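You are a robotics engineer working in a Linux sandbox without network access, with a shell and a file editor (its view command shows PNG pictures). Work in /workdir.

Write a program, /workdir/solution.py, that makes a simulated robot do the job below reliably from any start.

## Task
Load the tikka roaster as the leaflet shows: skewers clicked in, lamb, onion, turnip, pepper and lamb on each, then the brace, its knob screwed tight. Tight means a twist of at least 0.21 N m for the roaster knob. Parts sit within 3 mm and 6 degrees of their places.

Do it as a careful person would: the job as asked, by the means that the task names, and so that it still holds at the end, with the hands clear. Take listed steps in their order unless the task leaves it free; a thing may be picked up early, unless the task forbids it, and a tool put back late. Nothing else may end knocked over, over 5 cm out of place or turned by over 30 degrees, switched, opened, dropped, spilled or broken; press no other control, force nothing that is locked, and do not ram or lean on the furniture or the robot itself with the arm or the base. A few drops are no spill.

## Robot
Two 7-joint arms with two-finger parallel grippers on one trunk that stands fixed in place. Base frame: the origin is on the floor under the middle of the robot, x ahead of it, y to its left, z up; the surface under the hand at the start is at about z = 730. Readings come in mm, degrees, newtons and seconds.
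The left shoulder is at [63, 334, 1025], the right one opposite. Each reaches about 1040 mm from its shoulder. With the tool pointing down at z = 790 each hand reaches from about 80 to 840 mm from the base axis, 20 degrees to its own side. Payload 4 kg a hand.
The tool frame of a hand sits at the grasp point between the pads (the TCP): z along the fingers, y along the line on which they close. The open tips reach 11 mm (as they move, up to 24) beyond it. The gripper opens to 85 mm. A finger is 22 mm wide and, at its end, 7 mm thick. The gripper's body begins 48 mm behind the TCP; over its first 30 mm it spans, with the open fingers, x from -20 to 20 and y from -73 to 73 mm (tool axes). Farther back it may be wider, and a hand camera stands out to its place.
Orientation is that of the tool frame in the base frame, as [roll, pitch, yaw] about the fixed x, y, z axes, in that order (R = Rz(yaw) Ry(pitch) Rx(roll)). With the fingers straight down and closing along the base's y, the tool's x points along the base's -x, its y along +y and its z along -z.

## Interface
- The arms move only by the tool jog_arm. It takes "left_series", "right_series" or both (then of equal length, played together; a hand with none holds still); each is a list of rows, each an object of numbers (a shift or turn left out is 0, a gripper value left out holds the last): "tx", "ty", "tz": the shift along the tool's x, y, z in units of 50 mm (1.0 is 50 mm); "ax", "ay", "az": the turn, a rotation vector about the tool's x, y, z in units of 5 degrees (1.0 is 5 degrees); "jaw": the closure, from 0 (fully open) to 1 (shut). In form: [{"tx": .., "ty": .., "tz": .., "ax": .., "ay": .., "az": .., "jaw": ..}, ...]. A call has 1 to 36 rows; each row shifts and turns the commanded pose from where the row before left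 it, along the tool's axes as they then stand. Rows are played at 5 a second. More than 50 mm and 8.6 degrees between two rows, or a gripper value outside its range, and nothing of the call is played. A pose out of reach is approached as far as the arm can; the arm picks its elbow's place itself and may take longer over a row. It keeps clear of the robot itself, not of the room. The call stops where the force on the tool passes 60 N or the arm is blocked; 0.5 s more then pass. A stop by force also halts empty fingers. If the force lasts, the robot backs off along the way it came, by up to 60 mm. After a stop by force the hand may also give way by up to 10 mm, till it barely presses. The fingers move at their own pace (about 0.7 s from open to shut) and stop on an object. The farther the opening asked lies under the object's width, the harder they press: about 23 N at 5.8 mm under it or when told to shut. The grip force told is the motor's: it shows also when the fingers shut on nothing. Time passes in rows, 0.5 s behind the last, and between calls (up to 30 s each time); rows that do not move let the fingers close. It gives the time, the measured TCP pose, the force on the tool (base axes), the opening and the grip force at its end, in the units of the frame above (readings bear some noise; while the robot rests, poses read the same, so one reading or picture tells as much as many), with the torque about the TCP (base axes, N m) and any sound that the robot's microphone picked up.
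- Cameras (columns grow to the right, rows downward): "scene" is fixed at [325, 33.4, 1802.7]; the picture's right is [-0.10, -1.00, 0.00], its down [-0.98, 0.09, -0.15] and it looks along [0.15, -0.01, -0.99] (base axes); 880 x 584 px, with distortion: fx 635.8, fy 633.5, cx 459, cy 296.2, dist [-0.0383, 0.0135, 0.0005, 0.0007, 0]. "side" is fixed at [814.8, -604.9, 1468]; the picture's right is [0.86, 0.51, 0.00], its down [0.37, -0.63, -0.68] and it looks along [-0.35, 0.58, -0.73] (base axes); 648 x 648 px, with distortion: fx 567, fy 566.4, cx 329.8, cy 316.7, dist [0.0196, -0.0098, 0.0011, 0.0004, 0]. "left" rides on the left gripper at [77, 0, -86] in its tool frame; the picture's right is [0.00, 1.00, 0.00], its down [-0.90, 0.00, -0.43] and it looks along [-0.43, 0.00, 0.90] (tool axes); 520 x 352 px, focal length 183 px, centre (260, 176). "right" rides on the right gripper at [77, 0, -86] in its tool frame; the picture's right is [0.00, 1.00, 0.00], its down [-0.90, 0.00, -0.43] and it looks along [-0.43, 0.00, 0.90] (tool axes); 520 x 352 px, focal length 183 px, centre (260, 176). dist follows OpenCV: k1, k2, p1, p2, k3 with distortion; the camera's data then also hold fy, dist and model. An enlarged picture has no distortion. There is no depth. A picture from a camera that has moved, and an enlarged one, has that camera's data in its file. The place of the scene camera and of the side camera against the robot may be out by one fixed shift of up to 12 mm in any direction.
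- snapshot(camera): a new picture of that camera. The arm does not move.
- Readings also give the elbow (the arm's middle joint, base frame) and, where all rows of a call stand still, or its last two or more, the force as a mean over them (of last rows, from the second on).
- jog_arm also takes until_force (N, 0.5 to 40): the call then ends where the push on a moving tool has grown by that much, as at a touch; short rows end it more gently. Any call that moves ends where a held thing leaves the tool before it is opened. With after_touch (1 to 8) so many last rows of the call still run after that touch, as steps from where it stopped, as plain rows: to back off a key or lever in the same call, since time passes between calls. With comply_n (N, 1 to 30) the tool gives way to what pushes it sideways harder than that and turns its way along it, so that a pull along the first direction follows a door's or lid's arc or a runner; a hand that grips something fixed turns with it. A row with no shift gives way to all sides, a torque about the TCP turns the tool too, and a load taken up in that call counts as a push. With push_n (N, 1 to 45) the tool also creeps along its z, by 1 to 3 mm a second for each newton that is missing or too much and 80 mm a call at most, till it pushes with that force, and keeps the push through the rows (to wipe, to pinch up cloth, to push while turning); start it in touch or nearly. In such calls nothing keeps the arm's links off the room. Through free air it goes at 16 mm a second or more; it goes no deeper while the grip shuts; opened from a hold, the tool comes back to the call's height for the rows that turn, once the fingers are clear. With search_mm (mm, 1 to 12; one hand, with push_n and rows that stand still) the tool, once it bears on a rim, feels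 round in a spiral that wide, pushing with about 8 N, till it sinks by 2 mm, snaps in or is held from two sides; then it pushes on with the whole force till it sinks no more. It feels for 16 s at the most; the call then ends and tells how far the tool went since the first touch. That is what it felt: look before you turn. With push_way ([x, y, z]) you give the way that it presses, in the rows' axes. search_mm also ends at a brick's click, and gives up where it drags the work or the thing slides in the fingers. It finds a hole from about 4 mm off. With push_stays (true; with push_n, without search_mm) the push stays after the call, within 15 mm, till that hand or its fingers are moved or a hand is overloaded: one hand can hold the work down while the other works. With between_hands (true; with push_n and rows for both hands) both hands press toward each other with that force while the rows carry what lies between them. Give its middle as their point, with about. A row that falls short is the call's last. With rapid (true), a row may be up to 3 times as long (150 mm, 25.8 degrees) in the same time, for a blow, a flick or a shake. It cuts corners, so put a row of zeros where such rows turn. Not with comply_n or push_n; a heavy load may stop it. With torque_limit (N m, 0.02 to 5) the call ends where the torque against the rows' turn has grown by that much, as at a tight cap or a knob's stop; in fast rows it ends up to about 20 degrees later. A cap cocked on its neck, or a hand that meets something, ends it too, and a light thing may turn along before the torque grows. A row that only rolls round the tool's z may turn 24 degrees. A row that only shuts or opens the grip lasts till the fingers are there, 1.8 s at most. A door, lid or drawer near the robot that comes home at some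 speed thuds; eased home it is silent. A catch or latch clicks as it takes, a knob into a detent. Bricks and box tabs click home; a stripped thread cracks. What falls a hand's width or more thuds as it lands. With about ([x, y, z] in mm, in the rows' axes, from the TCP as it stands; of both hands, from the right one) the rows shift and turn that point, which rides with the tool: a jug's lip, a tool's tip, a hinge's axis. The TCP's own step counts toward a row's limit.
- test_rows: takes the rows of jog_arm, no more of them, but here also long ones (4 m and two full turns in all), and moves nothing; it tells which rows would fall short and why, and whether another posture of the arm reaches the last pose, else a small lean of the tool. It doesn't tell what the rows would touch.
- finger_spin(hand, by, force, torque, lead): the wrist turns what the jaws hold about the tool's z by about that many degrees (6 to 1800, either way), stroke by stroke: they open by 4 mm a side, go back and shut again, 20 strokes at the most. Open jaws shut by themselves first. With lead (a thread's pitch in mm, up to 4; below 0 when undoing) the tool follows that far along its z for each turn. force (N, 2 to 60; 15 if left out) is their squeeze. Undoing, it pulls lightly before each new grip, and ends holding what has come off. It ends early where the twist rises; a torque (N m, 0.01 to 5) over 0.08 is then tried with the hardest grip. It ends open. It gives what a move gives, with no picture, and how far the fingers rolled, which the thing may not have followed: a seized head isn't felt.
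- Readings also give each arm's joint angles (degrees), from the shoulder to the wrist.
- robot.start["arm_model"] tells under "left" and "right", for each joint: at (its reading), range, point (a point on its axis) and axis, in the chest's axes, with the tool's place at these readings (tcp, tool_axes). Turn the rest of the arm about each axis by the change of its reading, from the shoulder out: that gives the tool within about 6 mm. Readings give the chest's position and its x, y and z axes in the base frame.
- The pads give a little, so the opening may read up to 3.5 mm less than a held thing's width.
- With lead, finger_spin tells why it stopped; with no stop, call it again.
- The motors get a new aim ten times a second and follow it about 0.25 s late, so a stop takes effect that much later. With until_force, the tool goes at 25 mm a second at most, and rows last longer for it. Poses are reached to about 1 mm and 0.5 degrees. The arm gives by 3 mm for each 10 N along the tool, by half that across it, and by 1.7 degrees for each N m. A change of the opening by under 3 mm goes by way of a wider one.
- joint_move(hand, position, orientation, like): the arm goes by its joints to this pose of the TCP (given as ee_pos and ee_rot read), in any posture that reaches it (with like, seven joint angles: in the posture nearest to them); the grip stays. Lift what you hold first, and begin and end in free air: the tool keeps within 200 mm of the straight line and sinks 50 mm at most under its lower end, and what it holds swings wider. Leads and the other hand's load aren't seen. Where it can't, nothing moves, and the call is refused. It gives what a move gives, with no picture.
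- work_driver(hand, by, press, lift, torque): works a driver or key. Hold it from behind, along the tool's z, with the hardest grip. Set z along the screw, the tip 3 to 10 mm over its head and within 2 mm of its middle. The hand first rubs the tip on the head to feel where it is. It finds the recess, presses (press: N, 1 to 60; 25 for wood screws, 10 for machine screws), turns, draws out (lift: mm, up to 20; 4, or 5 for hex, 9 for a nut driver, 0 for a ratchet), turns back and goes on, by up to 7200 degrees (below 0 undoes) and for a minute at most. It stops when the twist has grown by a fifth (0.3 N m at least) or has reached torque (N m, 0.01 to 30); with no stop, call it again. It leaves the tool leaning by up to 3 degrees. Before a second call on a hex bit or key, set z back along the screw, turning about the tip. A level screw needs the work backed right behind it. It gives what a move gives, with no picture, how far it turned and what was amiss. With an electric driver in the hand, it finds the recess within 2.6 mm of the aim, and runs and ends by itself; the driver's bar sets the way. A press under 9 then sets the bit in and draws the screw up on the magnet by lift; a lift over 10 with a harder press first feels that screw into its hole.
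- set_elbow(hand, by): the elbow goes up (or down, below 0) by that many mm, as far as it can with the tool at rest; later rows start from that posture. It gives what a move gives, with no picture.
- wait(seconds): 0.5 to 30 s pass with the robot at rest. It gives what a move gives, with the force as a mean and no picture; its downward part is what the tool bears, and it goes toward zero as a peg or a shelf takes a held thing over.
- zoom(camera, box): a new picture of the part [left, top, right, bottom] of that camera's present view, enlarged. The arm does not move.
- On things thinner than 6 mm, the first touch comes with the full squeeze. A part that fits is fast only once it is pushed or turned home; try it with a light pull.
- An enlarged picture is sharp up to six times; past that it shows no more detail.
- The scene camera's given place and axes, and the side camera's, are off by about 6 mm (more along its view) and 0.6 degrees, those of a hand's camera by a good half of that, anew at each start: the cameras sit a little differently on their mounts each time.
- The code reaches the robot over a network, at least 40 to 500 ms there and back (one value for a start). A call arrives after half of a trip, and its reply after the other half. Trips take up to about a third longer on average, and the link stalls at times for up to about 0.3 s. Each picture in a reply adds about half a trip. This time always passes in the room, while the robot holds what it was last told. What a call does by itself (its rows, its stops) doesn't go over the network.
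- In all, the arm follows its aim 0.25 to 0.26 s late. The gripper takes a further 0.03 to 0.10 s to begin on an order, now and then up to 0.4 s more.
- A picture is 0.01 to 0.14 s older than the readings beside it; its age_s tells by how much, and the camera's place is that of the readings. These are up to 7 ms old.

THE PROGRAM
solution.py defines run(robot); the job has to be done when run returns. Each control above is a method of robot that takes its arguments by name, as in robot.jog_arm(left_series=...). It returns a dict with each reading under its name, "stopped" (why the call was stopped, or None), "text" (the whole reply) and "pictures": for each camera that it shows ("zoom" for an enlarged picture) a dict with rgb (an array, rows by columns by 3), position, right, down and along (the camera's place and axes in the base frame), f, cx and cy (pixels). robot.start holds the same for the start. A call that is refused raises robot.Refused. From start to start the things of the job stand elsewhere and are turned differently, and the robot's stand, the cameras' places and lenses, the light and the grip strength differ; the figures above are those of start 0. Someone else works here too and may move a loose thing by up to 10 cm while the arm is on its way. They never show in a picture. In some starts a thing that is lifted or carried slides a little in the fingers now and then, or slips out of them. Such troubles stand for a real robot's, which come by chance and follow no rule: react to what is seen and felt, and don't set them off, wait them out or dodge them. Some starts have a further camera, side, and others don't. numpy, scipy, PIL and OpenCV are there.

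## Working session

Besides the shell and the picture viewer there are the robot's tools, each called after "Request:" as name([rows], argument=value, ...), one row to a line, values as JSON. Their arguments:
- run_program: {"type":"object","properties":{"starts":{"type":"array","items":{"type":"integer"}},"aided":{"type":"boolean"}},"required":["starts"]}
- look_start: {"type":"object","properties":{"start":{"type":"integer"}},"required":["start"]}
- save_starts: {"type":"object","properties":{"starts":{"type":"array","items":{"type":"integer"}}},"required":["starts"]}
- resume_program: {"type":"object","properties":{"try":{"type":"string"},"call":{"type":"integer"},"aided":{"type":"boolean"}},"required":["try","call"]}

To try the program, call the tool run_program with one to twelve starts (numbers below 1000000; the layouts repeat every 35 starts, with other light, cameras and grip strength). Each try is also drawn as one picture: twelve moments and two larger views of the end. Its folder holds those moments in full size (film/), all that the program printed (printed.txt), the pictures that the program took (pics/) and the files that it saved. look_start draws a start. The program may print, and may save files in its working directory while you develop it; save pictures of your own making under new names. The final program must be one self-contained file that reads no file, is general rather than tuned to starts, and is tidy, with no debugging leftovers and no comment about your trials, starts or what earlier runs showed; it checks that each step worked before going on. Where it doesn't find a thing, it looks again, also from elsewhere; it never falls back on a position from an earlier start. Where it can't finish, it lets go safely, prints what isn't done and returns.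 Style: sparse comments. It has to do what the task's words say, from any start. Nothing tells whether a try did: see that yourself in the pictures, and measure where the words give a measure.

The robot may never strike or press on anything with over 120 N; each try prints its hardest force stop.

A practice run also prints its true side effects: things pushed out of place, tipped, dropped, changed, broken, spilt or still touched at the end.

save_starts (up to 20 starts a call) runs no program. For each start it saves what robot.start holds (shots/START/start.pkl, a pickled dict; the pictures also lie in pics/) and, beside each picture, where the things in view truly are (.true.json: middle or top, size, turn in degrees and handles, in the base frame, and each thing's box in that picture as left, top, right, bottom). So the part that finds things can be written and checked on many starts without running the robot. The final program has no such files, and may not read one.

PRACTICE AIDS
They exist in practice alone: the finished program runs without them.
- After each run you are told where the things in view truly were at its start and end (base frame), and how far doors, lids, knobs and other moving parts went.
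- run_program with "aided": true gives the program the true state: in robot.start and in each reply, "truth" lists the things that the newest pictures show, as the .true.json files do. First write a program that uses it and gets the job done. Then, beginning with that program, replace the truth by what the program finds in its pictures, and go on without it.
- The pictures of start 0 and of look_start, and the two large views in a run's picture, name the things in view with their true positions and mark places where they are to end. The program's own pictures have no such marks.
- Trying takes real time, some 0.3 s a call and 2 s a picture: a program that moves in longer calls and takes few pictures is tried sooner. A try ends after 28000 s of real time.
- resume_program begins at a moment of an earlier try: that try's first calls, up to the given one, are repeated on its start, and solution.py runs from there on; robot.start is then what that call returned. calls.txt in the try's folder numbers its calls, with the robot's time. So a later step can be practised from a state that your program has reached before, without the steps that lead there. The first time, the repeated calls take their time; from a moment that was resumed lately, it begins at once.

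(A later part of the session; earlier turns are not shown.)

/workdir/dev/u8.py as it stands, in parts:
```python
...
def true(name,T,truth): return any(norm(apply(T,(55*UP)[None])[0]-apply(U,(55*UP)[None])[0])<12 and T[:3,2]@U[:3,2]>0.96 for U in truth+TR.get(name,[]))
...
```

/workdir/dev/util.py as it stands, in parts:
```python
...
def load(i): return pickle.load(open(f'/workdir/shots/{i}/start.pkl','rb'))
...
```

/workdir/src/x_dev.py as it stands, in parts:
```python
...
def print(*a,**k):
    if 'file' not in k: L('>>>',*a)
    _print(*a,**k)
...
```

View /workdir/runs/033_start23/film.png

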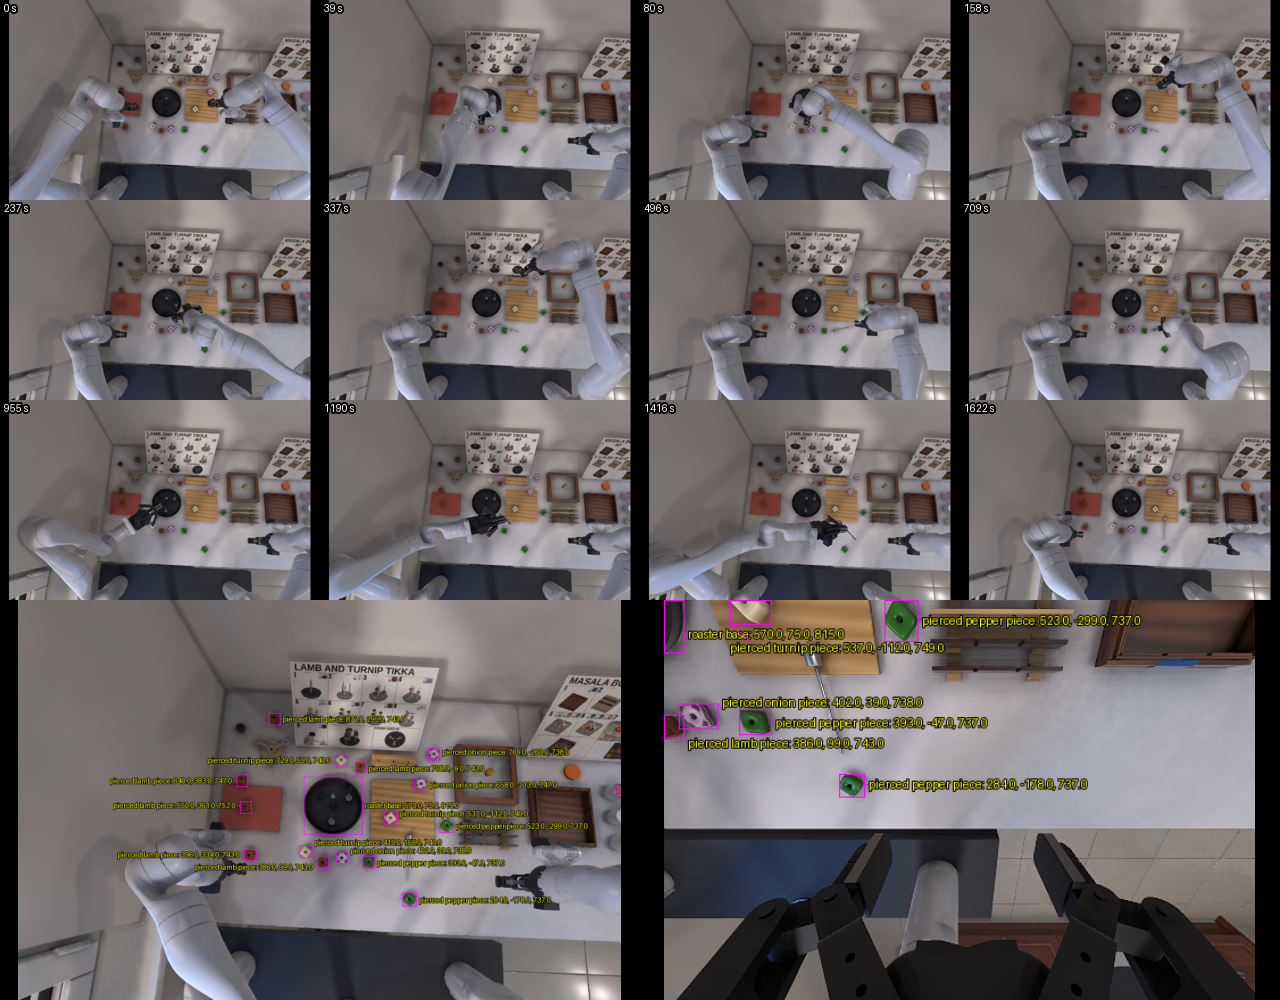

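```bash
cd /workdir; sed -n 1,189p runs/033_start23/log.txt | grep -v "swing\|route\|roaster q\|at grip off" | cut -c1-190 | head -120
```

```text
   0.0    0 SURVEY
  55.1   34 calibrate True [0.77, 0.73] [570.5  74.9 730. ] 57.4 [ 2.4  1.7 -0.1] [-0.2 -0.1  0.2]
  80.7   48 calibrate True [0.98, 0.69] [570.6  75.2 730. ] 57.2 [-1.8 -0.9 -2.8] [-0.5  0.   0.2]
  80.7   48   locate knob True [826.7 409.  746. ] d [ 0.7 -3.   2. ] lean 90 [0.42, 0.58]  pic 10
  80.7   48 stock ske[ 732 -172]0.0 ske[ 732 -122]0.0 ske[732 -72]0.0 lam[870 294]0.2 lam[398 332]0.2 lam[552 362]0.2 lam[638 386]0.3 lam[710  -8]0.3 lam[386  96]0.4 lam[ 722 -350]1.3 oni[ 7
  80.7   48 CHOOSE Skewer [ 732.  -172.   761.7] doubt 0.00 lean 0 left 20
  80.7   48   picking skewer cost 0.65 r [ 730.1 -173.9  867.2] h45 t20 open 20 held [-33.5   0.  100.1] skew 0  0.8s
 102.6   54   locate skewer True [ 730.5 -171.5  761.7] d [-1.5  0.5  0. ] lean 2 [0.85, 0.91, 0.0]  pic 22
 102.6   54   picking skewer cost 0.41 r [ 724.9 -174.4  867.1] h45 t22 open 20 held [-33.5  -0.  100.1] skew 0  1.6s
 107.0   57   locate skewer True [ 730.4 -171.4  761.8] d [-0.1  0.1  0.1] lean 3 [0.76, 0.91, 0.0]  pic 23
 107.0   57   picking skewer cost 0.48 r [ 723.7 -173.3  867.1] h46 t22 open 20 held [-33.5   0.  100.1] skew 0  0.9s
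 115.5   62   grasp skewer w 4.7 F 19.3 force [-0.2 -0.2  1. ]
 122.9   64   glide 1 dq 17 off 8 miss 3.6 [ 542.8   -6.7 1072.9] h72 t20
 125.5   66 FORCED DROP skewer [518.4 -16.4 964.8]
 126.8   67    jog_arm heard: thud | None [ 518.   -18.  1069.6] F [0.1 0.1 0.1]
 126.8   67 >>> Trying again: the skewer left the fingers.
 128.1   68 LOOK skewer [518.5 -16.3 964.7]
 149.8   81   found FallenSkewer[414 -69 737]0.6 Skewer[ 732 -122  762]0.0 Skewer[732 -72 762]0.0 pic 24 34s
 149.8   81 CHOOSE Skewer [ 732.  -122.   761.7] doubt 0.00 lean 0 left 20
 149.8   81   picking skewer cost 0.65 r [ 730.1 -123.9  867.2] h45 t20 open 20 held [-33.5   0.  100.1] skew 0  1.5s
 159.9   86   locate skewer True [ 731.8 -121.8  761.7] d [-0.2  0.2  0. ] lean 0 [0.84, 0.84, 0.0]  pic 30
 159.9   86   picking skewer cost 0.39 r [ 730.  -123.7  867.3] h45 t20 open 20 held [-33.5   0.  100.1] skew 0  1.2s
 163.9   89   locate skewer True [ 731.7 -121.8  761.8] d [-0.   0.   0.1] lean 0 [0.83, 0.9, 0.0]  pic 31
 163.9   89   picking skewer cost 0.49 r [ 730.  -123.6  867.3] h45 t20 open 20 held [-33.5   0.  100.1] skew -0  2.0s
 172.9   94   grasp skewer w 5.0 F 19.4 force [ 0.6  0.6 -0.3]
 179.8   96   glide 1 dq 19 off 20 miss 2.0 [ 543.4   -7.  1069. ] h72 t20
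 182.3   98 FORCED DROP skewer [579.5  15.6 943.6]
 183.6   99    jog_arm heard: thud | None [ 578.1   11.8 1049.4] F [ 1.2 -0.6 -0.1]
 183.6   99 >>> Trying again: the skewer left the fingers.
 184.9  100 LOOK skewer [579.3  15.4 943.8]
 206.6  113   found FallenSkewer[499 -12 762]0.2 Skewer[733 -73 762]0.0 FallenSkewer[414 -69 737]0.6 pic 32 44s
 206.6  113 CHOOSE FallenSkewer [548.    8.7 748.9] doubt 0.23 lean 76 left 20
 206.6  113   picking skewer cost 1.35 r [482.7 -18.4 773.7] h-157 t-21 open 20 held [-57.3   0.   48.2] skew 0  18.5s
 226.0  119   locate skewer True [546.9   9.  748.8] d [-1.1  0.3 -0.1] lean 76 [0.32]  pic 38
 226.0  119   picking skewer cost 0.86 r [481.6 -18.4 773.1] h-157 t-21 open 20 held [-57.3  -0.   48.2] skew 0  24.7s
 238.8  122   locate skewer True [546.6   9.  749.3] d [-0.3 -0.   0.5] lean 76 [0.32]  pic 39
 238.8  122   picking skewer cost 1.00 r [481.3 -18.4 773.5] h-157 t-21 open 20 held [-57.3   0.   48.2] skew 0  22.7s
 257.7  127   grasp skewer w 4.8 F 18.9 force [ 0.6  0.2 -0.5]
 269.9  132   watching 0.7 l [ 407.1 -178.2 1125. ] h150 t-45 holder [ 606.   -88.5 1040.1] h102 t55
 302.7  142   follow skewer 2 SLID d [ 0.  -0.   0.3] turn [ 0.   0.4 -0. ] []  pic 41
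 324.3  150    jog_arm heard: snap | stopped in row 20 (right hand): touch [597.8  17.3 839.3] F [ 0.  -0.5  0.1]
 324.3  150   enter skewer True r [597.8  17.1 837.8] h102 t55 want 0 got 1.5 side [ 0.3 -0.4] [0.  0.2] F [ 0.  -0.5  0.1] sq 19
 329.5  154   confirm skewer True [0.59, 0.85] pic 44
 329.5  154 CHOOSE Skewer [733.3 -72.6 761.7] doubt 0.00 lean 0 left 19
 329.5  154   picking skewer cost 0.89 r [731.4 -74.5 867.2] h45 t20 open 20 held [-33.5   0.  100.1] skew 0  2.1s
 337.1  160   locate skewer True [731.  -71.7 761.8] d [-2.3  0.9  0.1] lean 2 [0.9, 0.93, 0.0]  pic 47
 337.1  160   picking skewer cost 0.47 r [724.9 -74.2 867.1] h46 t22 open 20 held [-33.5   0.  100.1] skew 0  2.4s
 341.2  163   locate skewer True [730.9 -71.7 761.9] d [-0.1  0.1  0.1] lean 2 [0.88, 0.91, 0.0]  pic 48
 341.2  163   picking skewer cost 0.43 r [724.5 -73.8 867.2] h46 t22 open 20 held [-33.5   0.  100.1] skew 0  2.0s
 350.4  168   grasp skewer w 4.8 F 19.4 force [0.5 0.1 0. ]
 357.4  170   glide 1 dq 29 off 7 miss 2.0 [ 506.3   18.6 1071.4] h42 t20
 377.3  180    jog_arm heard: snap | stopped in row 16 (right hand): touch [512.1  76.  875.8] F [-0.4  0.3  1.1]
 377.3  180   enter skewer True r [512.5  75.7 867.5] h43 t20 want 0 got 8.3 side [-0.2  0.2] [-0.4  0.3] F [-0.4  0.3  1.1] sq 20
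 382.9  184   confirm skewer True [0.71, 0.73] pic 51
 382.9  184 CHOOSE FallenSkewer [426.5 -15.5 741.6] doubt 0.56 lean 95 left 18
 382.9  184   picking skewer cost 10.86 r [ 403.6 -109.3  755.8] h-104 t-5 open 20 held [-95.    0.   22.2] skew 0 RELAY 6.1s
 394.6  190   locate skewer True [424.4 -15.1 738.8] d [-2.1  0.5 -2.8] lean 93 [0.6]  pic 54
 394.6  190   picking skewer cost 9.99 r [ 402.5 -108.5  755.5] h-103 t-3 open 20 held [-95.   -0.   21.5] skew 0 RELAY 5.0s
 403.6  193   locate skewer True [424.3 -15.  738.8] d [-0.1  0.1 -0. ] lean 93 [0.97]  pic 55
 403.6  193   picking skewer cost 10.54 r [ 401.8 -108.3  756. ] h-103 t-3 open 20 held [-95.    0.   21.8] skew 0 RELAY 10.4s
 416.2  196    jog_arm | stopped in row 6 (right hand): touch [ 402.  -109.1  755. ] F [-0.2 -0.5  0.4]
 418.9  198   grasp skewer w 5.1 F 19.5 force [ 0.4 -0.1  0.2]
 422.6  199 PUTDOWN skewer
 422.6  199   watching 1.5 l [ 276.9   65.3 1110.5] h-150 t-15 holder [ 404.9 -107.3  977.3] h-104 t-3
 434.6  205   follow skewer 2 SLID d [ 1.2 -0.  -1.3] turn [-0.   1.4  0. ] []  pic 57
 438.2  206   picking skewer cost 7.91 r [ 412.9 -163.4  756. ] h-73 t-3 open 20 held [-45.    0.   16.8] skew 0 RELAY 8.3s
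 438.2  206   picking skewer cost 7.89 r [ 410.8 -164.5  756. ] h-58 t-3 open 20 held [-45.    0.   16.8] skew 0 RELAY 16.9s
 438.2  206   picking skewer cost 7.94 r [ 415.2 -162.8  756. ] h-88 t-3 open 20 held [-45.    0.   16.8] skew 0 RELAY 14.9s
 438.2  206   picking skewer cost 7.95 r [ 421.1 -148.3  756. ] h-103 t-3 open 20 held [-30.    0.   16.1] skew 0 RELAY 10.9s
 438.2  206   picking skewer cost 7.88 r [ 409.  -166.1  756. ] h-43 t-3 open 20 held [-45.    0.   16.8] skew 0 RELAY 14.8s
 438.2  206   picking skewer cost 7.87 r [ 407.7 -168.1  756. ] h-28 t-3 open 20 held [-45.   -0.   16.8] skew 0 RELAY 17.1s
 438.2  206   picking skewer cost 7.95 r [ 427.  -150.5  756. ] h-118 t-3 open 20 held [-30.   -0.   16.1] skew 0 RELAY 5.3s
 438.2  206   picking skewer cost 7.87 r [ 407.  -170.4  756. ] h-13 t-3 open 20 held [-45.   -0.   16.8] skew 0 RELAY 8.1s
 470.5  207   glide 1 dq 59 off 35 miss 0.6 [ 427.4 -211.1  948.8] h-73 t-1
 490.9  218 SURVEY
 515.0  241   locate knob True [828.  405.5 746.4] d [4.  3.5 2.4] lean 90 [0.6, 0.4]  pic 68
 515.0  241 stock ske[ 405 -116]0.5 lam[554 364]0.1 lam[872 294]0.2 lam[640 384]0.2 lam[396 334]0.3 lam[708 -12]0.3 lam[386  98]0.4 oni[404  38]0.3 oni[ 658 -216]0.3 oni[ 766 -258]0.3 tur[72
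 515.0  241 CHOOSE FallenSkewer [ 404.7 -115.9  741.9] doubt 0.52 lean 95 left 18
 515.0  241   picking skewer cost 10.13 r [ 412.9 -146.1  755.8] h-75 t-5 open 20 held [-30.    0.   16.4] skew 0 RELAY 4.0s
 549.5  249   locate skewer True [ 404.9 -119.4  740.8] d [ 0.2 -3.5 -1.1] lean 92 [0.57]  pic 72
 549.5  249   picking skewer cost 9.10 r [ 417.7 -163.1  755.4] h-74 t-2 open 20 held [-45.   -0.   16.1] skew 0 RELAY 22.6s
 561.5  252   locate skewer True [ 404.8 -119.4  740.8] d [-0. -0. -0.] lean 92 [0.7]  pic 73
 561.5  252   picking skewer cost 9.28 r [ 417.5 -163.2  755.4] h-74 t-2 open 20 held [-45.    0.   16.4] skew 0 RELAY 6.7s
 576.7  256    jog_arm | stopped in row 7 (right hand): touch [ 417.  -162.8  754.5] F [-0.7  0.1  0.6]
 579.1  258   grasp skewer w 5.0 F 19.3 force [1.2 0.6 0.3]
 582.8  259 PUTDOWN skewer
 582.8  259   watching 1.0 l [637.8 -37.5 999.2] h-105 t60 holder [ 418.3 -163.2  975.9] h-74 t-2
 595.5  265   follow skewer 2 SLID d [-1.3  0.   0.9] turn [0.  0.6 0. ] []  pic 75
 606.0  266   picking skewer cost 9.06 r [ 413.4 -163.   755.4] h-74 t-2 open 20 held [-45.   -0.   16.1] skew 0 RELAY 8.1s
 606.0  266   picking skewer cost 9.07 r [ 415.8 -162.6  755.4] h-89 t-2 open 20 held [-45.    0.   16.1] skew 0 RELAY 6.1s
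 606.0  266   picking skewer cost 9.07 r [ 411.2 -164.   755.4] h-59 t-2 open 20 held [-45.   -0.   16.1] skew 0 RELAY 14.1s
 606.0  266   picking skewer cost 9.11 r [ 418.2 -162.9  755.4] h-104 t-2 open 20 held [-45.   -0.   16.1] skew 0 RELAY 14.3s
 606.0  266   picking skewer cost 9.17 r [ 420.5 -163.8  755.4] h-119 t-2 open 20 held [-45.    0.   16.1] skew 0 RELAY 9.9s
 606.0  266   picking skewer cost 9.10 r [ 409.2 -165.5  755.4] h-44 t-2 open 20 held [-45.   -0.   16.1] skew 0 RELAY 20.2s
 606.0  266   picking skewer cost 9.11 r [ 407.8 -167.5  755.4] h-29 t-2 open 20 held [-45.   -0.   16.1] skew 0 RELAY 29.0s
 606.0  266   picking skewer cost 9.28 r [ 422.5 -165.2  755.4] h-134 t-2 open 20 held [-45.    0.   16.1] skew 0 RELAY 7.5s
 637.3  267   glide 1 dq 9 off 10 miss 0.9 [ 413.4 -164.4  945.6] h-74 t-2
 648.9  273    jog_arm | stopped in row 21 (right hand): touch [ 413.6 -163.8  754.6] F [0.2 0.2 0.8]
 655.5  277 CHOOSE FallenSkewer [ 400.6 -119.4  740.7] doubt 0.70 lean 93 left 18
 655.5  277   picking skewer cost 10.84 r [ 413.2 -163.3  755.6] h-74 t-3 open 20 held [-45.    0.   16.9] skew 0 RELAY 21.8s
 672.6  284   locate skewer True [ 403.8 -119.   739.5] d [ 3.2  0.4 -1.2] lean 92 [0.56]  pic 78
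 672.6  284   picking skewer cost 10.93 r [ 416.4 -162.7  755.4] h-74 t-2 open 20 held [-45.    0.   17.2] skew 0 RELAY 8.6s
 685.7  287   locate skewer True [ 404.2 -119.3  739.8] d [ 0.4 -0.3  0.3] lean 92 [0.68]  pic 79
 685.7  287   picking skewer cost 11.27 r [ 416.6 -163.3  755.5] h-74 t-2 open 20 held [-45.    0.   17.6] skew 0 RELAY 7.8s
 706.0  291    jog_arm | stopped in row 7 (right hand): touch [ 417.7 -162.4  754.7] F [-0.3 -0.8 -0.6]
 708.5  293   grasp skewer w 5.0 F 19.2 force [-0.1 -0.3  0.2]
 712.2  294 PUTDOWN skewer
 712.2  294   watching 0.9 l [ 636.1  -37.9 1001.3] h-105 t60 holder [ 416.3 -163.5  979.4] h-74 t-2
 725.0  300   follow skewer 2 SLID d [-0.4  0.  -0.2] turn [-0.   0.2  0. ] []  pic 81
 731.1  301   picking skewer cost 10.64 r [ 413.5 -163.1  755.5] h-74 t-2 open 20 held [-45.   -0.   16.4] skew 0 RELAY 6.2s
 731.1  301   picking skewer cost 10.65 r [ 415.9 -162.7  755.5] h-89 t-2 open 20 held [-45.    0.   16.4] skew 0 RELAY 6.5s
 731.1  301   picking skewer cost 10.65 r [ 411.3 -164.   755.5] h-59 t-2 open 20 held [-45.   -0.   16.4] skew 0 RELAY 10.7s
 731.1  301   picking skewer cost 10.70 r [ 418.3 -163.   755.5] h-104 t-2 open 20 held [-45.    0.   16.4] skew 0 RELAY 8.4s
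 731.1  301   picking skewer cost 10.67 r [ 409.4 -165.5  755.5] h-44 t-2 open 20 held [-45.    0.   16.4] skew 0 RELAY 7.2s
 731.1  301   picking skewer cost 10.77 r [ 420.5 -163.9  755.5] h-119 t-2 open 20 held [-45.    0.   16.4] skew 0 RELAY 4.8s
 731.1  301   picking skewer cost 10.69 r [ 407.9 -167.5  755.5] h-29 t-2 open 20 held [-45.   -0.   16.4] skew 0 RELAY 8.3s
 731.1  301   picking skewer cost 10.68 r [ 407.  -169.7  755.5] h-14 t-2 open 20 held [-45.    0.   16.4] skew 0 RELAY 7.7s
 762.4  302   glide 1 dq 9 off 10 miss 1.5 [ 412.6 -162.8  944.7] h-74 t-2
 773.6  308    jog_arm | stopped in row 19 (right hand): touch [ 414.4 -161.   754.5] F [ 0.4 -0.9 -0.5]
 780.2  312 SURVEY
```

```bash
cd /workdir; cat src/c_things.py | head -64; sed -n 1,260p src/d_parts.py
```

```text
# Colours and the counter's fixtures

COUNTER, COUNTER_REACH = np.array([590.0, 110.0, TABLE]), (380, 520)
THIRDS = spin(2, np.array([0, 120, 240]))
ALL_ROUND = spin(2, np.arange(0, 360, 15))
SOCKETS = THIRDS @ np.array([56.0, 0, 0])
DISH, RIM, BOSS, COLLAR, SHOULDER, STUD, ROD = 4.5, 22.0, 19.2, 32.6, 152.0, 170.0, 133.5
LEAFLET = np.array([[0, 210, 0], [0, -210, 0], [0, -210, 297], [0, 210, 297]]) @ spin(1, 30).T
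STAND = np.array([[25, 78, 0], [-25, 78, 0], [-25, -78, 0], [25, -78, 0]], float)


def coloured(name, log):
    red, yellow, green, light = hues(log)
    return {"lamb": lambda: (red > 0.33) & (yellow > -0.15) & (np.abs(yellow - 0.8 * red + 0.38) > 0.085),
            "onion": lambda: (green < -0.1) & (yellow < np.minimum(0.16 - 0.45 * red, 0.04)) & (light > -1.1),
            "turnip": lambda: (green > 0.075) & (np.abs(red) < 0.115) & (light > -0.95),
            "pepper": lambda: red < -0.25,
            "wood": lambda: (np.abs(red - 0.2) < 0.1) & (green > 0.05) & (yellow > 0.22),
            "board": lambda: coloured("wood", log) | (red > 0.4) & (np.abs(yellow - 0.8 * red + 0.38) < 0.085),
            "black": lambda: (light < -0.65) & (np.abs(red - np.clip(yellow, -0.3, 0) / 2) < 0.2) & (yellow < 0.2),
            "bare": lambda: (np.abs(green) < 0.075) & (np.abs(red) < 0.12) & (light > -1.05)}[name]()


def views_of(shots, points, steepest=10.0):
    """The colours of the points in each picture, but for those seen at too flat an angle."""
    views = np.array([shot.colours(points) for shot in shots])
    for view, shot in zip(views, shots):
        ray = shot.eye - points
        view[norm(ray[..., :2], axis=-1) > steepest * ray[..., 2]] = np.nan
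    return views


def showing(shots, point, steepest=1.3):
    return [shot for shot in shots if np.isfinite(views_of([shot], point[None], steepest)).all()]


def colour_share(name, shots, points, steepest=10.0):
    """For each point, the share of the pictures that show this colour there; NaN where none shows it."""
    views = views_of(shots, points, steepest)
    seen = np.isfinite(views[..., 0]).sum(0)
    return coloured(name, views).sum(0) / np.where(seen, seen, np.nan)


def balls(points, radius):
    points = np.reshape(points, (-1, 3))
    return np.c_[points, np.full(len(points), radius)]


def column(foot, top, radius, spacing=5):
    return balls(np.linspace(foot, top, int(norm(top - foot) / spacing) + 2), radius)


PUCK = np.vstack([balls(circle(z * UP, radius, 24)[:, :3], 6) for z in (-10, -17) for radius in (9, 18, 27)])


def placed_balls(T, body):
    return np.c_[apply(T, body[:, :3]), body[:, 3]]


def nudged(pose, x, pivot=np.zeros(3)):
    return pose @ frame(pivot + x[..., :3], rotation(x[..., 3:])) @ frame(-pivot)



# The parts: how each is found, measured and held

def distinct(parts):
    """The surest of the parts that were seen in each place."""
    kept = []
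    for part in sorted(parts, key=lambda part: part.doubt):
        kept += [part] * (not any(part.beside(other) for other in kept))
    return kept


BLIND, OWN, BESIDE = "not at all", "with its hand's camera", "with both cameras"


class Part:
    """Something to be fitted. Its z points up once it is in place.
    A hold is a handle, a turn of the hand and a cost; tilts and margins (of the opening) map to costs.
    In the fingers it may slide across z, sink along it or pivot. For each try at fitting it, views tells how
    that is looked at and nudges by how much the aim is shifted."""

    turns, handle, focus, floors, bumps = ALL_ROUND, np.zeros(3), np.zeros(3), [TABLE], np.zeros((0, 4))
    firm, thin, clearance, off_centre, leeway, vagueness = True, False, 1.5, 0, 12, 0
    slides, sinks, pivots, play, clear, views = [0], [0], [0], 1.5, 0.45, [OWN, BLIND, BESIDE]

    def __init__(self, pose, doubt=0.0):
        self.pose, self.doubt = pose, doubt
        self.gripped = self.held = self.origin = self.lay = None

    @property
    def holds(self):
        return [(self.handle, np.eye(3), 0)]

    @property
    def middle(self):
        return apply(self.pose, self.focus[None])[0]

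    @property
    def at(self):
        return self.pose[:3, 3]

    @property
    def hulls(self):
        return box_corners(self.box[None])

    def beside(self, other):
        return norm((self.middle - other.middle)[:2]) < 24

    def fit(self, shots, spread, reaches):
        """Moves the pose onto the pictures' edges; returns the share of the outline that lies on them."""
        def model(x, shot):
            pose = nudged(self.pose, x, self.handle)
            return placed(pose, self.outline(seen_from(pose, shot)))

        x, quality = fit_outline(shots, model, np.zeros(6), spread, reaches)
        self.pose = nudged(self.pose, x, self.handle)
        return quality

    def shows(self, shot):
        """Whether the picture shows the part at its pose."""
        return type(self)(self.pose).fit([shot], [1, 1, 1, 0.5, 0.5, 0.5], [2, 1.5]) > 0.35

    def best_of(self, shots, poses, slack):
        poses = poses.reshape(-1, 4, 4)
        scores = sum(edge_score([shot], self.outline(seen_from(self.pose, shot)), poses, slack) for shot in shots)
        self.pose = poses[scores.argmax()]

    def span(self, held):
        """The width between the fingers."""
        return self.width

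    def shaken(self, tool, pivots, slides, sinks):
        """The poses of a held part that has moved so between the fingers."""
        closing = self.gripped[1, :3]
        pivoted = frame(self.handle, rotation(np.outer(pivots, closing))) @ frame(-self.handle)
        return tool @ self.gripped @ pivoted @ frame(np.outer(slides, np.cross(closing, UP)) - np.outer(sinks, UP))

    def follow(self, tool, shots):
        """Finds how a part sits in the hand; only a clear picture counts, and only a slide by more than its play."""
        self.pose = start = tool @ self.gripped
        self.best_of(shots, self.shaken(tool, *np.meshgrid(self.pivots, self.slides, self.sinks)), 0.6)
        if self.fit(shots, self.looseness, [2, 1.5, 1.2]) > self.clear:
            self.held = inverse(tool) @ self.pose if norm((self.pose - start)[:3, 3]) > self.play else self.gripped
        self.pose = tool @ self.held


class Skewer(Part):
    kind, width, radius, handle = "skewer", 4.8, 90, 98 * UP
    tilts, margins = {4: 0.15, 12: 0, 20: 0.1, 30: 0.6, 65: 1.5}, {15: 0}
    views, leeway, nudges = [BLIND, BESIDE], 42, [0, 0, 0, 2, -2, 4, -4]
    box = np.array([[-10, -10, -26], [10, 10, ROD]])
    hulls = box_corners(np.array([[[-11, -11, -15], [11, 11, 1]], [[-3, -3, 0], [3, 3, ROD]]]))
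    body = np.vstack([column(0 * UP, (ROD - 2.5) * UP, 2.5), balls(-7 * UP, 11)])

    @staticmethod
    def rod(foot, top, eye):
        return np.vstack([flanks(foot, top - 13 * UP, [2.5], 14, eye),
                          flanks(top - 11 * UP, top - 2 * UP, [2.3, 1.0], 3, eye)])

    def outline(self, eye):
        return np.vstack([circle(-1 * UP, 10, 36), self.rod(8 * UP, ROD * UP, eye)])

    def side_outline(self, eye):
        return np.vstack([self.rod(8 * UP, ROD * UP, eye), turned([[10, -13.4, 0], [3, -28.4, -13.4]], eye)])

    def follow(self, tool, shots):
        """The fingers hide a skewer from their own camera, so only the last picture, from beside, is used."""
        def rate(x, slack):
            return edge_score(shots[-1:], model, self.shaken(tool, *x.T), slack, 0.08)

        model = self.side_outline(seen_from(tool @ self.held, shots[-1]))
        moves, least = np.array(list(product(np.arange(-45, 45, 0.8), range(-12, 13, 3), range(-24, 49, 2)))), 0.66
        end_for_end = moves + [180, 0, ROD - 12 - 2 * self.handle[2]]
        for way in (moves, end_for_end) if isinstance(self, FallenSkewer) else (moves,):
            best = way[rate(way, 1.2).argmax()]
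            best += climb(lambda x: rate(best + x, 0.5), [1, 2, 1.5])
            if rate(best, 0.5) > least:
                self.held, least = inverse(tool) @ self.shaken(tool, *best)[0], rate(best, 0.5) + 0.03
        self.pose = tool @ self.held

    @classmethod
    def search(cls, scene, shots, centre, reach):
        """Grey collars with the stand's wood all round them."""
        def share(name, points):
            return np.nan_to_num(colour_share(name, shots, points)).mean()

        for stand in find_stands(shots, centre, reach):
            found = [cls(hole) for hole in stand @ frame(np.outer([-50, 0, 50], [0, 1, 0]) + 13.7 * UP)
                     if share("bare", grid(hole[:3, 3], 5, 1)) > 0.35
                     and share("wood", circle(hole[:3, 3] - 13.7 * UP, 18, 24)[:, :3]) > 0.55]
            if found:
                scene.stand = stand
                return found
        return []

    def locate(self, scene, shots):
        self.pose = frame(self.at)
        self.best_of(shots, shifted(self.pose, grid(np.zeros(3), 7, 1)), 1.5)
        self.best_of(shots, frame(self.at, rotation(grid(np.zeros(3), 5, 0.4).reshape(-1, 3))), 1.0)
        quality = self.fit(shots, [3, 3, 0.3, 1.5, 1.5, 0.01], [3, 2, 1.5, 1])
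        self.origin = None if scene.roaster.holds(self.at) else self.pose
        return quality > 0.35 and self.shows(shots[-1])


def brace_plan():
    end, hole = SOCKETS[0], [1, 1, 1, -1, -1, -1, 1]
    arm = np.vstack([line([45, 6, 0], [17, 6, 0], 10), line([17, -6, 0], [45, -6, 0], 10), circle(end, 4, 10) * hole,
                     np.delete(circle(end, 11, 24), range(10, 15), 0), circle(np.zeros(3), 16, 36)[3:10]])
    return np.vstack([circle(np.zeros(3), 4.5, 12) * hole] + [placed(frame(R=R @ spin(2, 180)), arm) for R in THIRDS])


class Brace(Part):
    kind, width, radius, handle, thin = "brace", 11.8, 75, np.array([-31.0, 0, -2]), True
    turns, tilts, margins = THIRDS, {0: 0.15, 12: 0, 24: 0.3, 40: 1}, {14: 0}
    slides, pivots, play, looseness = np.arange(-7, 8), np.arange(-16, 17, 2), 0.3, [2, 0.7, 1, 1, 3, 2]
    nudges = [0, 0, 0, 1.2, -1.2, 0, 2.5, -2.5]
    plan, box = brace_plan(), np.array([[-67, -67, -4], [67, 67, 0]])
    hulls = apply(frame(R=THIRDS)[:, None], box_corners(np.array([[[-68, -12, -4], [14, 12, 0]]])))[:, 0]
    body = np.vstack([column(-4 * UP, -1.1 * end - 4 * UP, 6) for end in SOCKETS])

    def outline(self, eye):
        return silhouette(self.plan, 4, eye)

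    @classmethod
    def search(cls, scene, shots, centre, reach):
        points = grid(centre + 22.4 * UP, reach, 2)
        puck = spread_over(colour_share("wood", shots, points), disc(15))
        pose, score = match_flat(shots, cls.plan, points, np.arange(0, 120, 4), np.minimum(2 * puck, 0.5) - 0.5)[0]
        return [cls(pose)] if score > 0.4 and scene.puck is None else []

    def locate(self, scene, shots):
        turned = self.pose @ frame(R=spin(2, np.arange(-6, 7, 3)))
        self.best_of(shots, shifted(turned[:, None, None], grid(np.zeros(3), 6, 1.5)), 1.5)
        quality = self.fit(shots, [4, 4, 2, 0.3, 0.3, 3], [3, 2, 1.5, 1])
        self.floors = [self.at[2] - 4 - self.clearance]
        return quality > 0.35 and self.shows(shots[-1])


class FallenSkewer(Skewer):
    """Its profile tells, along the axis, the half width that should show there and how much that counts."""

    thin, vagueness, focus, radius, views = True, 7, 55 * UP, 100, [BESIDE]
    margins, floors = {15: 0, 8: 0.7}, [TABLE, TABLE + DISH, BOARD]
    turns, tilts = spin(2, np.arange(0, 360, 10)), {-60: 2, -45: 1.5, 30: 0.6, 45: 0.3, 55: 0, 65: 0, 78: 0.5, 90: 1}
    holds = [(height * UP, np.eye(3), cost) for height, cost in ((45, 0), (30, 0.3), (70, 0.2), (95, 0.5), (115, 1))]
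    profile = np.array([(z, 2.5, 1) for z in range(8, 122, 8)] + [(z, 1.5, 3 * np.sign(ROD - z)) for z in range(124, 146, 4)]
                       + [(z, 10, 1) for z in (-2, -5, -8, -11)] + [(z, 3, 4 * np.sign(z + 29)) for z in range(-39, -18, 4)])
    outline = Skewer.side_outline

    @classmethod
    def likeness(cls, shots, poses):
        (z, half, weight), along = cls.profile.T, poses[..., None, :3, 2]
        values = np.array([ridge(shot, apply(poses, np.outer(z, UP)), along, half) for shot in shots])
        score = np.nansum(values, 0) / np.maximum(np.isfinite(values).sum(0), 1.3) @ weight / over(weight, 0).sum()
        height = poses[..., 2, 3] - TABLE
        return score * ((height > 5) & (height < 70) & (height + ROD * poses[..., 2, 2] > -8))

    @classmethod
    def search(cls, scene, shots, centre, reach):
        ends = bars_in_space(shots)
        ends = ends[(np.abs(ends.mean(1) - centre)[:, :2] < reach).all(1)]
        along = unit(ends[:, 1:] - ends[:, :1])
        seen = [ridge(shot, np.linspace(ends[:, 0], ends[:, 1], 5, axis=1), along, 2.5) for shot in shots]
        ends = ends[np.argsort(-np.nan_to_num(np.nanmean(seen, (0, 2))))[:80]]
        ends = np.r_[ends, ends[:, ::-1]]
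        poses = aimed(ends.mean(1), ends[:, 1] - ends[:, 0])[:, None] @ frame(np.outer(np.arange(-130, 0, 4), UP))
        scores = cls.likeness(shots, poses)
        poses = poses[np.arange(len(poses)), scores.argmax(1)]
        found = [cls(aimed(at[:3], at[3:])) for at, _ in
                 peaks(scores.max(1), np.c_[poses[:, :3, 3], poses[:, :3, 2]], 0.25, 15)[:8]]
        found = distinct(part for part in found if part.settle(showing(shots, part.middle, 2)))
        return [Skewer(part.pose, part.doubt) if lean(part.pose) < 7 else part
                for part in found if part.doubt < found[0].doubt + 0.3]

    def settle(self, shots, most_doubt=0.9):
        """Moves the pose onto the bar and then onto its edges; returns whether rod and collar show well enough."""
        def poses(x):
            return nudged(self.pose, x, self.focus)

        def rate(x, slack, part=slice(None)):
            sunk = over(TABLE + np.array([9, 0]), apply(poses(x), np.outer([-7, ROD], UP))[..., 2]).sum(-1)
            return np.mean([edge_score([shot], self.outline(seen_from(self.pose, shot))[part], poses(x), slack, 0.06)
                            for shot in shots], 0) - sunk / 80

        if len(shots) < 2:
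            return False
        self.pose = poses(climb(lambda x: self.likeness(shots, poses(x)), [3, 3, 4, 3, 3, 0]))
        for slack in (1.0, 0.45):
            self.pose = poses(climb(lambda x: rate(x, slack), slack * np.array([2, 2, 4, 2, 2, 0])))
        light = np.nanmean([shot.colours(apply(self.pose, np.outer(range(8, 122, 4), UP))) for shot in shots])
        tint = np.nanmean(np.ptp(views_of(shots, apply(self.pose, grid(-7 * UP, 5, 2.5).reshape(-1, 3))), axis=-1))
        self.doubt = 2.1 - 1.35 * rate(np.zeros(6), 0.45, slice(34, None)) - 0.8 * self.likeness(shots, self.pose)
        self.doubt += 0.5 * over(-0.5, light) + 2 * over(np.nan_to_num(tint), 0.25) + 0.15 * (7 < lean(self.pose) < 70)
        return self.doubt < most_doubt

    def locate(self, scene, shots):
        """One that stands steeply is seen end-on, and is known by the top of its collar."""
        for shot in shots:
            scene.mask(shot)
        found = [Skewer(self.pose)]
        if lean(self.pose) > 30 or found[0].fit(shots, [2, 2, 0.5, 1.5, 1.5, 0.01], [3, 2, 1.5, 1]) < 0.7:
            found = self.search(scene, shots, self.middle, 100)
            found = [part for part in found if norm((part.middle - self.middle)[:2]) < 50]
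            if self.settle(shots, 1.05 + 0.1 * (len(shots) > 2)):
                found.append(self)
        if found:
            self.pose = min(found, key=lambda part: part.doubt).pose
            self.bumps = surroundings(scene, shots, self)
        return bool(found)


class FallenBrace(Brace):
    vagueness, play, clear, pivots = 7, 0.5, 0.5, np.arange(-16, 16, 0.5)
    tilts, margins, floors = {-20: 1, **Brace.tilts, 55: 1.5}, {14: 0, 8: 0.7}, TABLE + np.arange(0, 25, 4.5)
    rises = np.array(list(product(range(-16, 33, 4), repeat=3)))

    @classmethod
    def match(cls, shot, shots, points, turns):
        """Matches the outline flat in one picture, then sets each arm at the height on which all pictures agree."""
        steel = np.vstack(-np.linspace(0.2, 0.8, 7)[:, None, None] * SOCKETS)
```

```bash
cd /workdir; find . -name "*.pkl" -not -path "./shots/*" | head; python - <<'E'
import json
t=json.load(open('shots/23/pics/000_scene.true.json'))
t=t if isinstance(t,list) else t.get('things',t)
for x in t:
    print({k:v for k,v in x.items() if k in('name','centre','size','turn','top')})
E
cat dev/off.py | head -60; cat build.sh; grep -n "def hand_boxes" -B2 -A22 src/b_shot.py
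```

```text
./dev/u7a.pkl
./dev/u7b.pkl
./dev/u1.pkl
./runs/022_start17/dev.pkl
./runs/022_start4/dev.pkl
./runs/022_start8/dev.pkl
./runs/022_start3/dev.pkl
./runs/027_start60/dev.pkl
./runs/011_start3/log.pkl
./runs/024_start5/dev.pkl
{'name': 'roaster base', 'centre': [570.0, 75.0, 815.0], 'size': [192.0, 192.0, 170.0]}
{'name': 'pierced lamb piece', 'centre': [396.0, 334.0, 743.0], 'size': [34.0, 33.0, 26.0]}
{'name': 'pierced lamb piece', 'centre': [550.0, 361.0, 752.0], 'size': [34.0, 33.0, 26.0]}
{'name': 'pierced lamb piece', 'centre': [872.0, 295.0, 743.0], 'size': [34.0, 33.0, 26.0]}
{'name': 'pierced onion piece', 'centre': [769.0, -260.0, 738.0], 'size': [34.0, 34.0, 16.0]}
{'name': 'pierced onion piece', 'centre': [658.0, -213.0, 747.0], 'size': [34.0, 34.0, 16.0]}
{'name': 'pierced onion piece', 'centre': [402.0, 39.0, 738.0], 'size': [34.0, 34.0, 16.0]}
{'name': 'pierced turnip piece', 'centre': [415.0, 155.0, 740.0], 'size': [30.0, 31.0, 21.0]}
{'name': 'pierced turnip piece', 'centre': [537.0, -112.0, 749.0], 'size': [30.0, 31.0, 21.0]}
{'name': 'pierced turnip piece', 'centre': [729.0, 55.0, 740.0], 'size': [30.0, 31.0, 21.0]}
{'name': 'pierced pepper piece', 'centre': [523.0, -299.0, 737.0], 'size': [35.0, 36.0, 15.0]}
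{'name': 'pierced pepper piece', 'centre': [284.0, -178.0, 737.0], 'size': [35.0, 36.0, 15.0]}
{'name': 'pierced pepper piece', 'centre': [401.0, -50.0, 737.0], 'size': [35.0, 36.0, 15.0]}
{'name': 'pierced lamb piece', 'centre': [708.0, -9.0, 743.0], 'size': [34.0, 33.0, 26.0]}
{'name': 'pierced lamb piece', 'centre': [640.0, 383.0, 747.0], 'size': [34.0, 33.0, 26.0]}
{'name': 'pierced lamb piece', 'centre': [386.0, 99.0, 743.0], 'size': [34.0, 33.0, 26.0]}
import sys,os,glob,pickle,json,time,warnings
sys.path.insert(0,'/workdir/dev')
from util import montage,gam,data
import numpy as np
np.set_printoptions(suppress=True,precision=2,linewidth=170)
for f in sorted(glob.glob('/workdir/src/[a-w]_*.py')): exec(compile(open(f).read(),f,'exec'))
warnings.simplefilter('ignore')
RUNS=sorted(glob.glob('/workdir/runs/01[34]_*'))
def shots(d,cal=True):
    S,L=data(d); cams={h:Camera() for h in ('left','right')}; out=[]
    if cal and os.path.exists(d+'/mount.pkl'):
        for h,m in pickle.load(open(d+'/mount.pkl','rb')).items(): cams[h].mount=m; cams[h].calibrated=True
    for h in cams:
        G=grid(np.array([380,100,730.]),(110,330),8); cams[h].white=np.nanmedian(np.vstack([Shot(c,cams[h],c['T'],c['w']).colours(G).reshape(-1,3) for c in S if c['hand']==h and c['tag']=='survey']),0).astype(np.float32)
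    for c in S:
        if c['hand']=='scene': continue
        s=Shot(c,cams[c['hand']],c['T'],c['w']); s.tag=c['tag']; s.hand=c['hand']; s.thing=c.get('thing'); s.truth=c['truth']; out.append(s)
    return out,cams,[c['truth'] for c in S if c['hand']=='scene']
def draw(s,P=None,k=1,col=(255,0,0),im=None,mask=False):
    if im is None:
        im=gam(s.rgb).copy()
        if mask: im[np.isnan(s.log[...,0])]+=np.uint8([0,40,0])
        im=cv2.resize(im,None,fx=k,fy=k,interpolation=cv2.INTER_AREA if k<1 else cv2.INTER_CUBIC)
    if P is not None:
        for u in s.project(np.asarray(P)[...,:3].reshape(-1,3)):
            if np.isfinite(u).all() and abs(u).max()<5000: cv2.circle(im,tuple(np.int32((u*k-.5)*16)),12,col,-1,cv2.LINE_AA,4)
    return im
class Run:
    def __init__(s,d):
        s.d=d=d if '/' in d else '/workdir/runs/'+d.replace('_','_start'); s.SH,s.EV,s.CALLS=pickle.load(open(d+'/dev.pkl','rb'))
        s.files=sorted([f for f in glob.glob(d+'/pics/*.png') if '/000_' not in f],key=lambda f:int(os.path.basename(f).split('_')[0])); s.name=d.split('start')[1]
    def shot(s,i,hide=True):
        x=s.SH[i]; c=Camera(); c.mount=x['mount']; c.calibrated=x['cal']; c.white=x['white']
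        o=Shot(dict(rgb=cv2.imread(s.files[i])[...,::-1].copy(),f=x['f'],cx=x['c'][0],cy=x['c'][1]),c,x['tool'],x['opening']); o.truth=x['truth']; o.opening=x['opening']; o.n=x['n']; o.hand=x['hand']
        if hide and x['hid']: o.hide(x['hid'])
        return o
def runs(p): return [Run(d) for d in sorted(glob.glob('/workdir/runs/%s_*'%p),key=lambda d:int(d.split('start')[1]))]
KINDS={k.__name__:k for k in (Skewer,Brace,Knob,*FOODS,FallenSkewer,FallenBrace)}
def near(truth,kind,at): return min([t for t in truth if kind.lower() in t['name']],key=lambda t:norm(t['centre']-at))
def rebuild(e):
    d=e['scene']; sc=Scene(None); sc.__dict__.update(d); r=Roaster(); r.__dict__.update(d['roaster'])
    r.stacks=[None if x is None else [globals()[k.capitalize()](np.eye(4)) for k in x] for x in r.stacks]; sc.roaster=r; sc.parts=[]; sc.misses=[]
    for k,v in d['parts']:
        p=KINDS[k](v['pose']); p.__dict__.update({a:b for a,b in v.items() if a in('doubt','floors','bumps')}); sc.parts.append(p)
    rd=dict(e['readings']); arms=[Arm(None,rd,n) for n in('right','left')]
    return sc,arms,Planner(sc,arms),sc.parts[e['part']]
def ptxt(T): return '%s h%.0f t%.0f'%(T[:3,3].round(),bearing(T[:3,0]),np.degrees(np.arctan2(T[2,0],-T[2,2])))

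def scene_of(e):
    sc=Scene(e.get('wall',frame([0,490,730]))); sc.leaflet=e['leaflet']; sc.roaster.pose=e['roaster']
    sc.roaster.stacks=[None if x is None else [globals()[k.capitalize()](np.eye(4)) for k in x] for x in e['stacks']]; return sc
#!/bin/bash
# build.sh [dev [extra python]]
cd /workdir; cat src/[a-w]_*.py > solution.py
if [ "$1" = dev ]; then cat src/x_dev.py >> solution.py; echo "$2" >> solution.py; fi
python -m py_compile solution.py && wc -l solution.py
13-
14-
15:def hand_boxes(opening):
16-    """The hand as boxes in the tool frame: (box, low or high corner, xyz)."""
17-    y, tip = opening / 2, fingertip(opening)
18-    finger = [[(-11, y, tip - 14), (11, y + 8, tip)], [(-11, y, tip - 38), (11, y + 14, tip - 14)],
19-              [(-14, y - 6, tip - 52), (14, y + 30, tip - 38)], [(-20, y - 14, tip - 68), (20, y + 38, tip - 52)],
20-              [(-20, 0, -95), (20, 73, min(-48, tip - 68))]]
21-    body = [[(-38, -45, -400), (38, 45, -85)], [(-56, -20, -120), (-20, 20, -78)], [(62, -16, -122), (100, 16, -78)],
22-            [(20, -10, -135), (70, 10, -104)], [(0, -50, -166), (78, 50, -136)]]
23-    return np.sort(np.concatenate([finger, np.array(finger) * [1, -1, 1], body]), axis=1)
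24-
25-
26-def box_corners(boxes):
27-    return np.where(CORNERS > 0, boxes[:, 1:], boxes[:, :1])
28-
29-
30-def grid(centre, reach, step):
31-    """Level points round a centre: (x, y, xyz)."""
32-    x, y = (np.arange(-r, r + step / 2, step) for r in np.broadcast_to(reach, 2))
33-    return centre + np.stack(np.broadcast_arrays(x[:, None], y, 0), -1)
34-
35-
36-def sample(image, uv):
37-    at = np.nan_to_num(uv, nan=-9).reshape(-1, 2).astype(np.float32) - 0.5
```

```bash
cd /workdir; for d in runs/031_* runs/033_* runs/030_*; do echo "$d $(grep -c REFUSED $d/log.txt) refused, $(grep -c blocked $d/log.txt) blocked; $(grep 'enter skewer True' $d/log.txt | sed -E 's/.*True ([lr]) .* (t-?[0-9]+) .*/\1\2/' | tr '\n' ' ') putdowns $(grep -c PUTDOWN $d/log.txt) missed $(grep -c 'fingers missed' $d/log.txt) T $(tail -1 $d/log.txt | cut -c1-7)"; done
```

```text
runs/031_start1 1 refused, 0 blocked; rt20 lt45  putdowns 0 missed 0 T  479.6 
runs/031_start10 0 refused, 0 blocked; lt65 rt20 rt30  putdowns 0 missed 0 T  413.9 
runs/031_start1002 0 refused, 0 blocked; rt79 rt20 rt20  putdowns 0 missed 0 T  385.2 
runs/031_start13 0 refused, 0 blocked; rt20 rt20 lt59  putdowns 0 missed 1 T  499.7 
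runs/031_start16 0 refused, 0 blocked; rt79 rt20 rt20  putdowns 0 missed 0 T  385.4 
runs/031_start19 0 refused, 0 blocked; rt65 rt20 rt20  putdowns 0 missed 0 T  364.4 
runs/031_start25 0 refused, 0 blocked; rt55 rt20 rt58  putdowns 0 missed 0 T  510.0 
runs/031_start28 0 refused, 0 blocked; rt21 rt20 lt23  putdowns 1 missed 0 T  602.1 
runs/031_start31 0 refused, 0 blocked; rt65 rt30 lt20  putdowns 0 missed 0 T  378.9 
runs/031_start34 0 refused, 0 blocked; rt20 rt20 rt29  putdowns 0 missed 1 T 1068.7 
runs/031_start4 0 refused, 0 blocked; rt20 rt20  putdowns 0 missed 0 T  284.9 
runs/031_start7 0 refused, 0 blocked; rt65 rt20 rt20  putdowns 0 missed 0 T  385.0 
runs/033_start1023 0 refused, 0 blocked; rt20 rt81 lt57  putdowns 1 missed 0 T  699.7 
runs/033_start11 1 refused, 1 blocked; rt20 rt66 lt77  putdowns 0 missed 0 T  693.5 
runs/033_start14 0 refused, 0 blocked; rt20 rt20 lt12  putdowns 0 missed 0 T  568.3 
runs/033_start17 0 refused, 0 blocked; rt20 rt20  putdowns 0 missed 0 T  406.8 
runs/033_start2 0 refused, 0 blocked; rt83 rt20 rt20  putdowns 0 missed 0 T  634.3 
runs/033_start20 0 refused, 0 blocked; rt55 rt20  putdowns 0 missed 0 T  424.2 
runs/033_start23 66 refused, 47 blocked; rt55 rt20  putdowns 16 missed 0 T 1621.5 
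runs/033_start26 0 refused, 0 blocked; rt20 rt20 rt20  putdowns 0 missed 0 T  457.1 
runs/033_start29 0 refused, 0 blocked; rt55 lt20 lt52  putdowns 1 missed 0 T  838.5 
runs/033_start32 0 refused, 0 blocked; rt12 lt-47  putdowns 3 missed 7 T 2301.1 
runs/033_start5 0 refused, 0 blocked; lt55 rt20 rt20  putdowns 0 missed 0 T  486.0 
runs/033_start9 0 refused, 0 blocked; rt82 rt20 rt20  putdowns 0 missed 0 T  507.1 
runs/030_start1002 0 refused, 0 blocked; rt20 rt20 rt20  putdowns 0 missed 0 T 1152.8 
runs/030_start1009 0 refused, 0 blocked; rt20 rt20 rt20  putdowns 0 missed 0 T 1198.6 
runs/030_start1011 0 refused, 0 blocked; rt20 rt30 lt20  putdowns 0 missed 0 T 1174.3 
```

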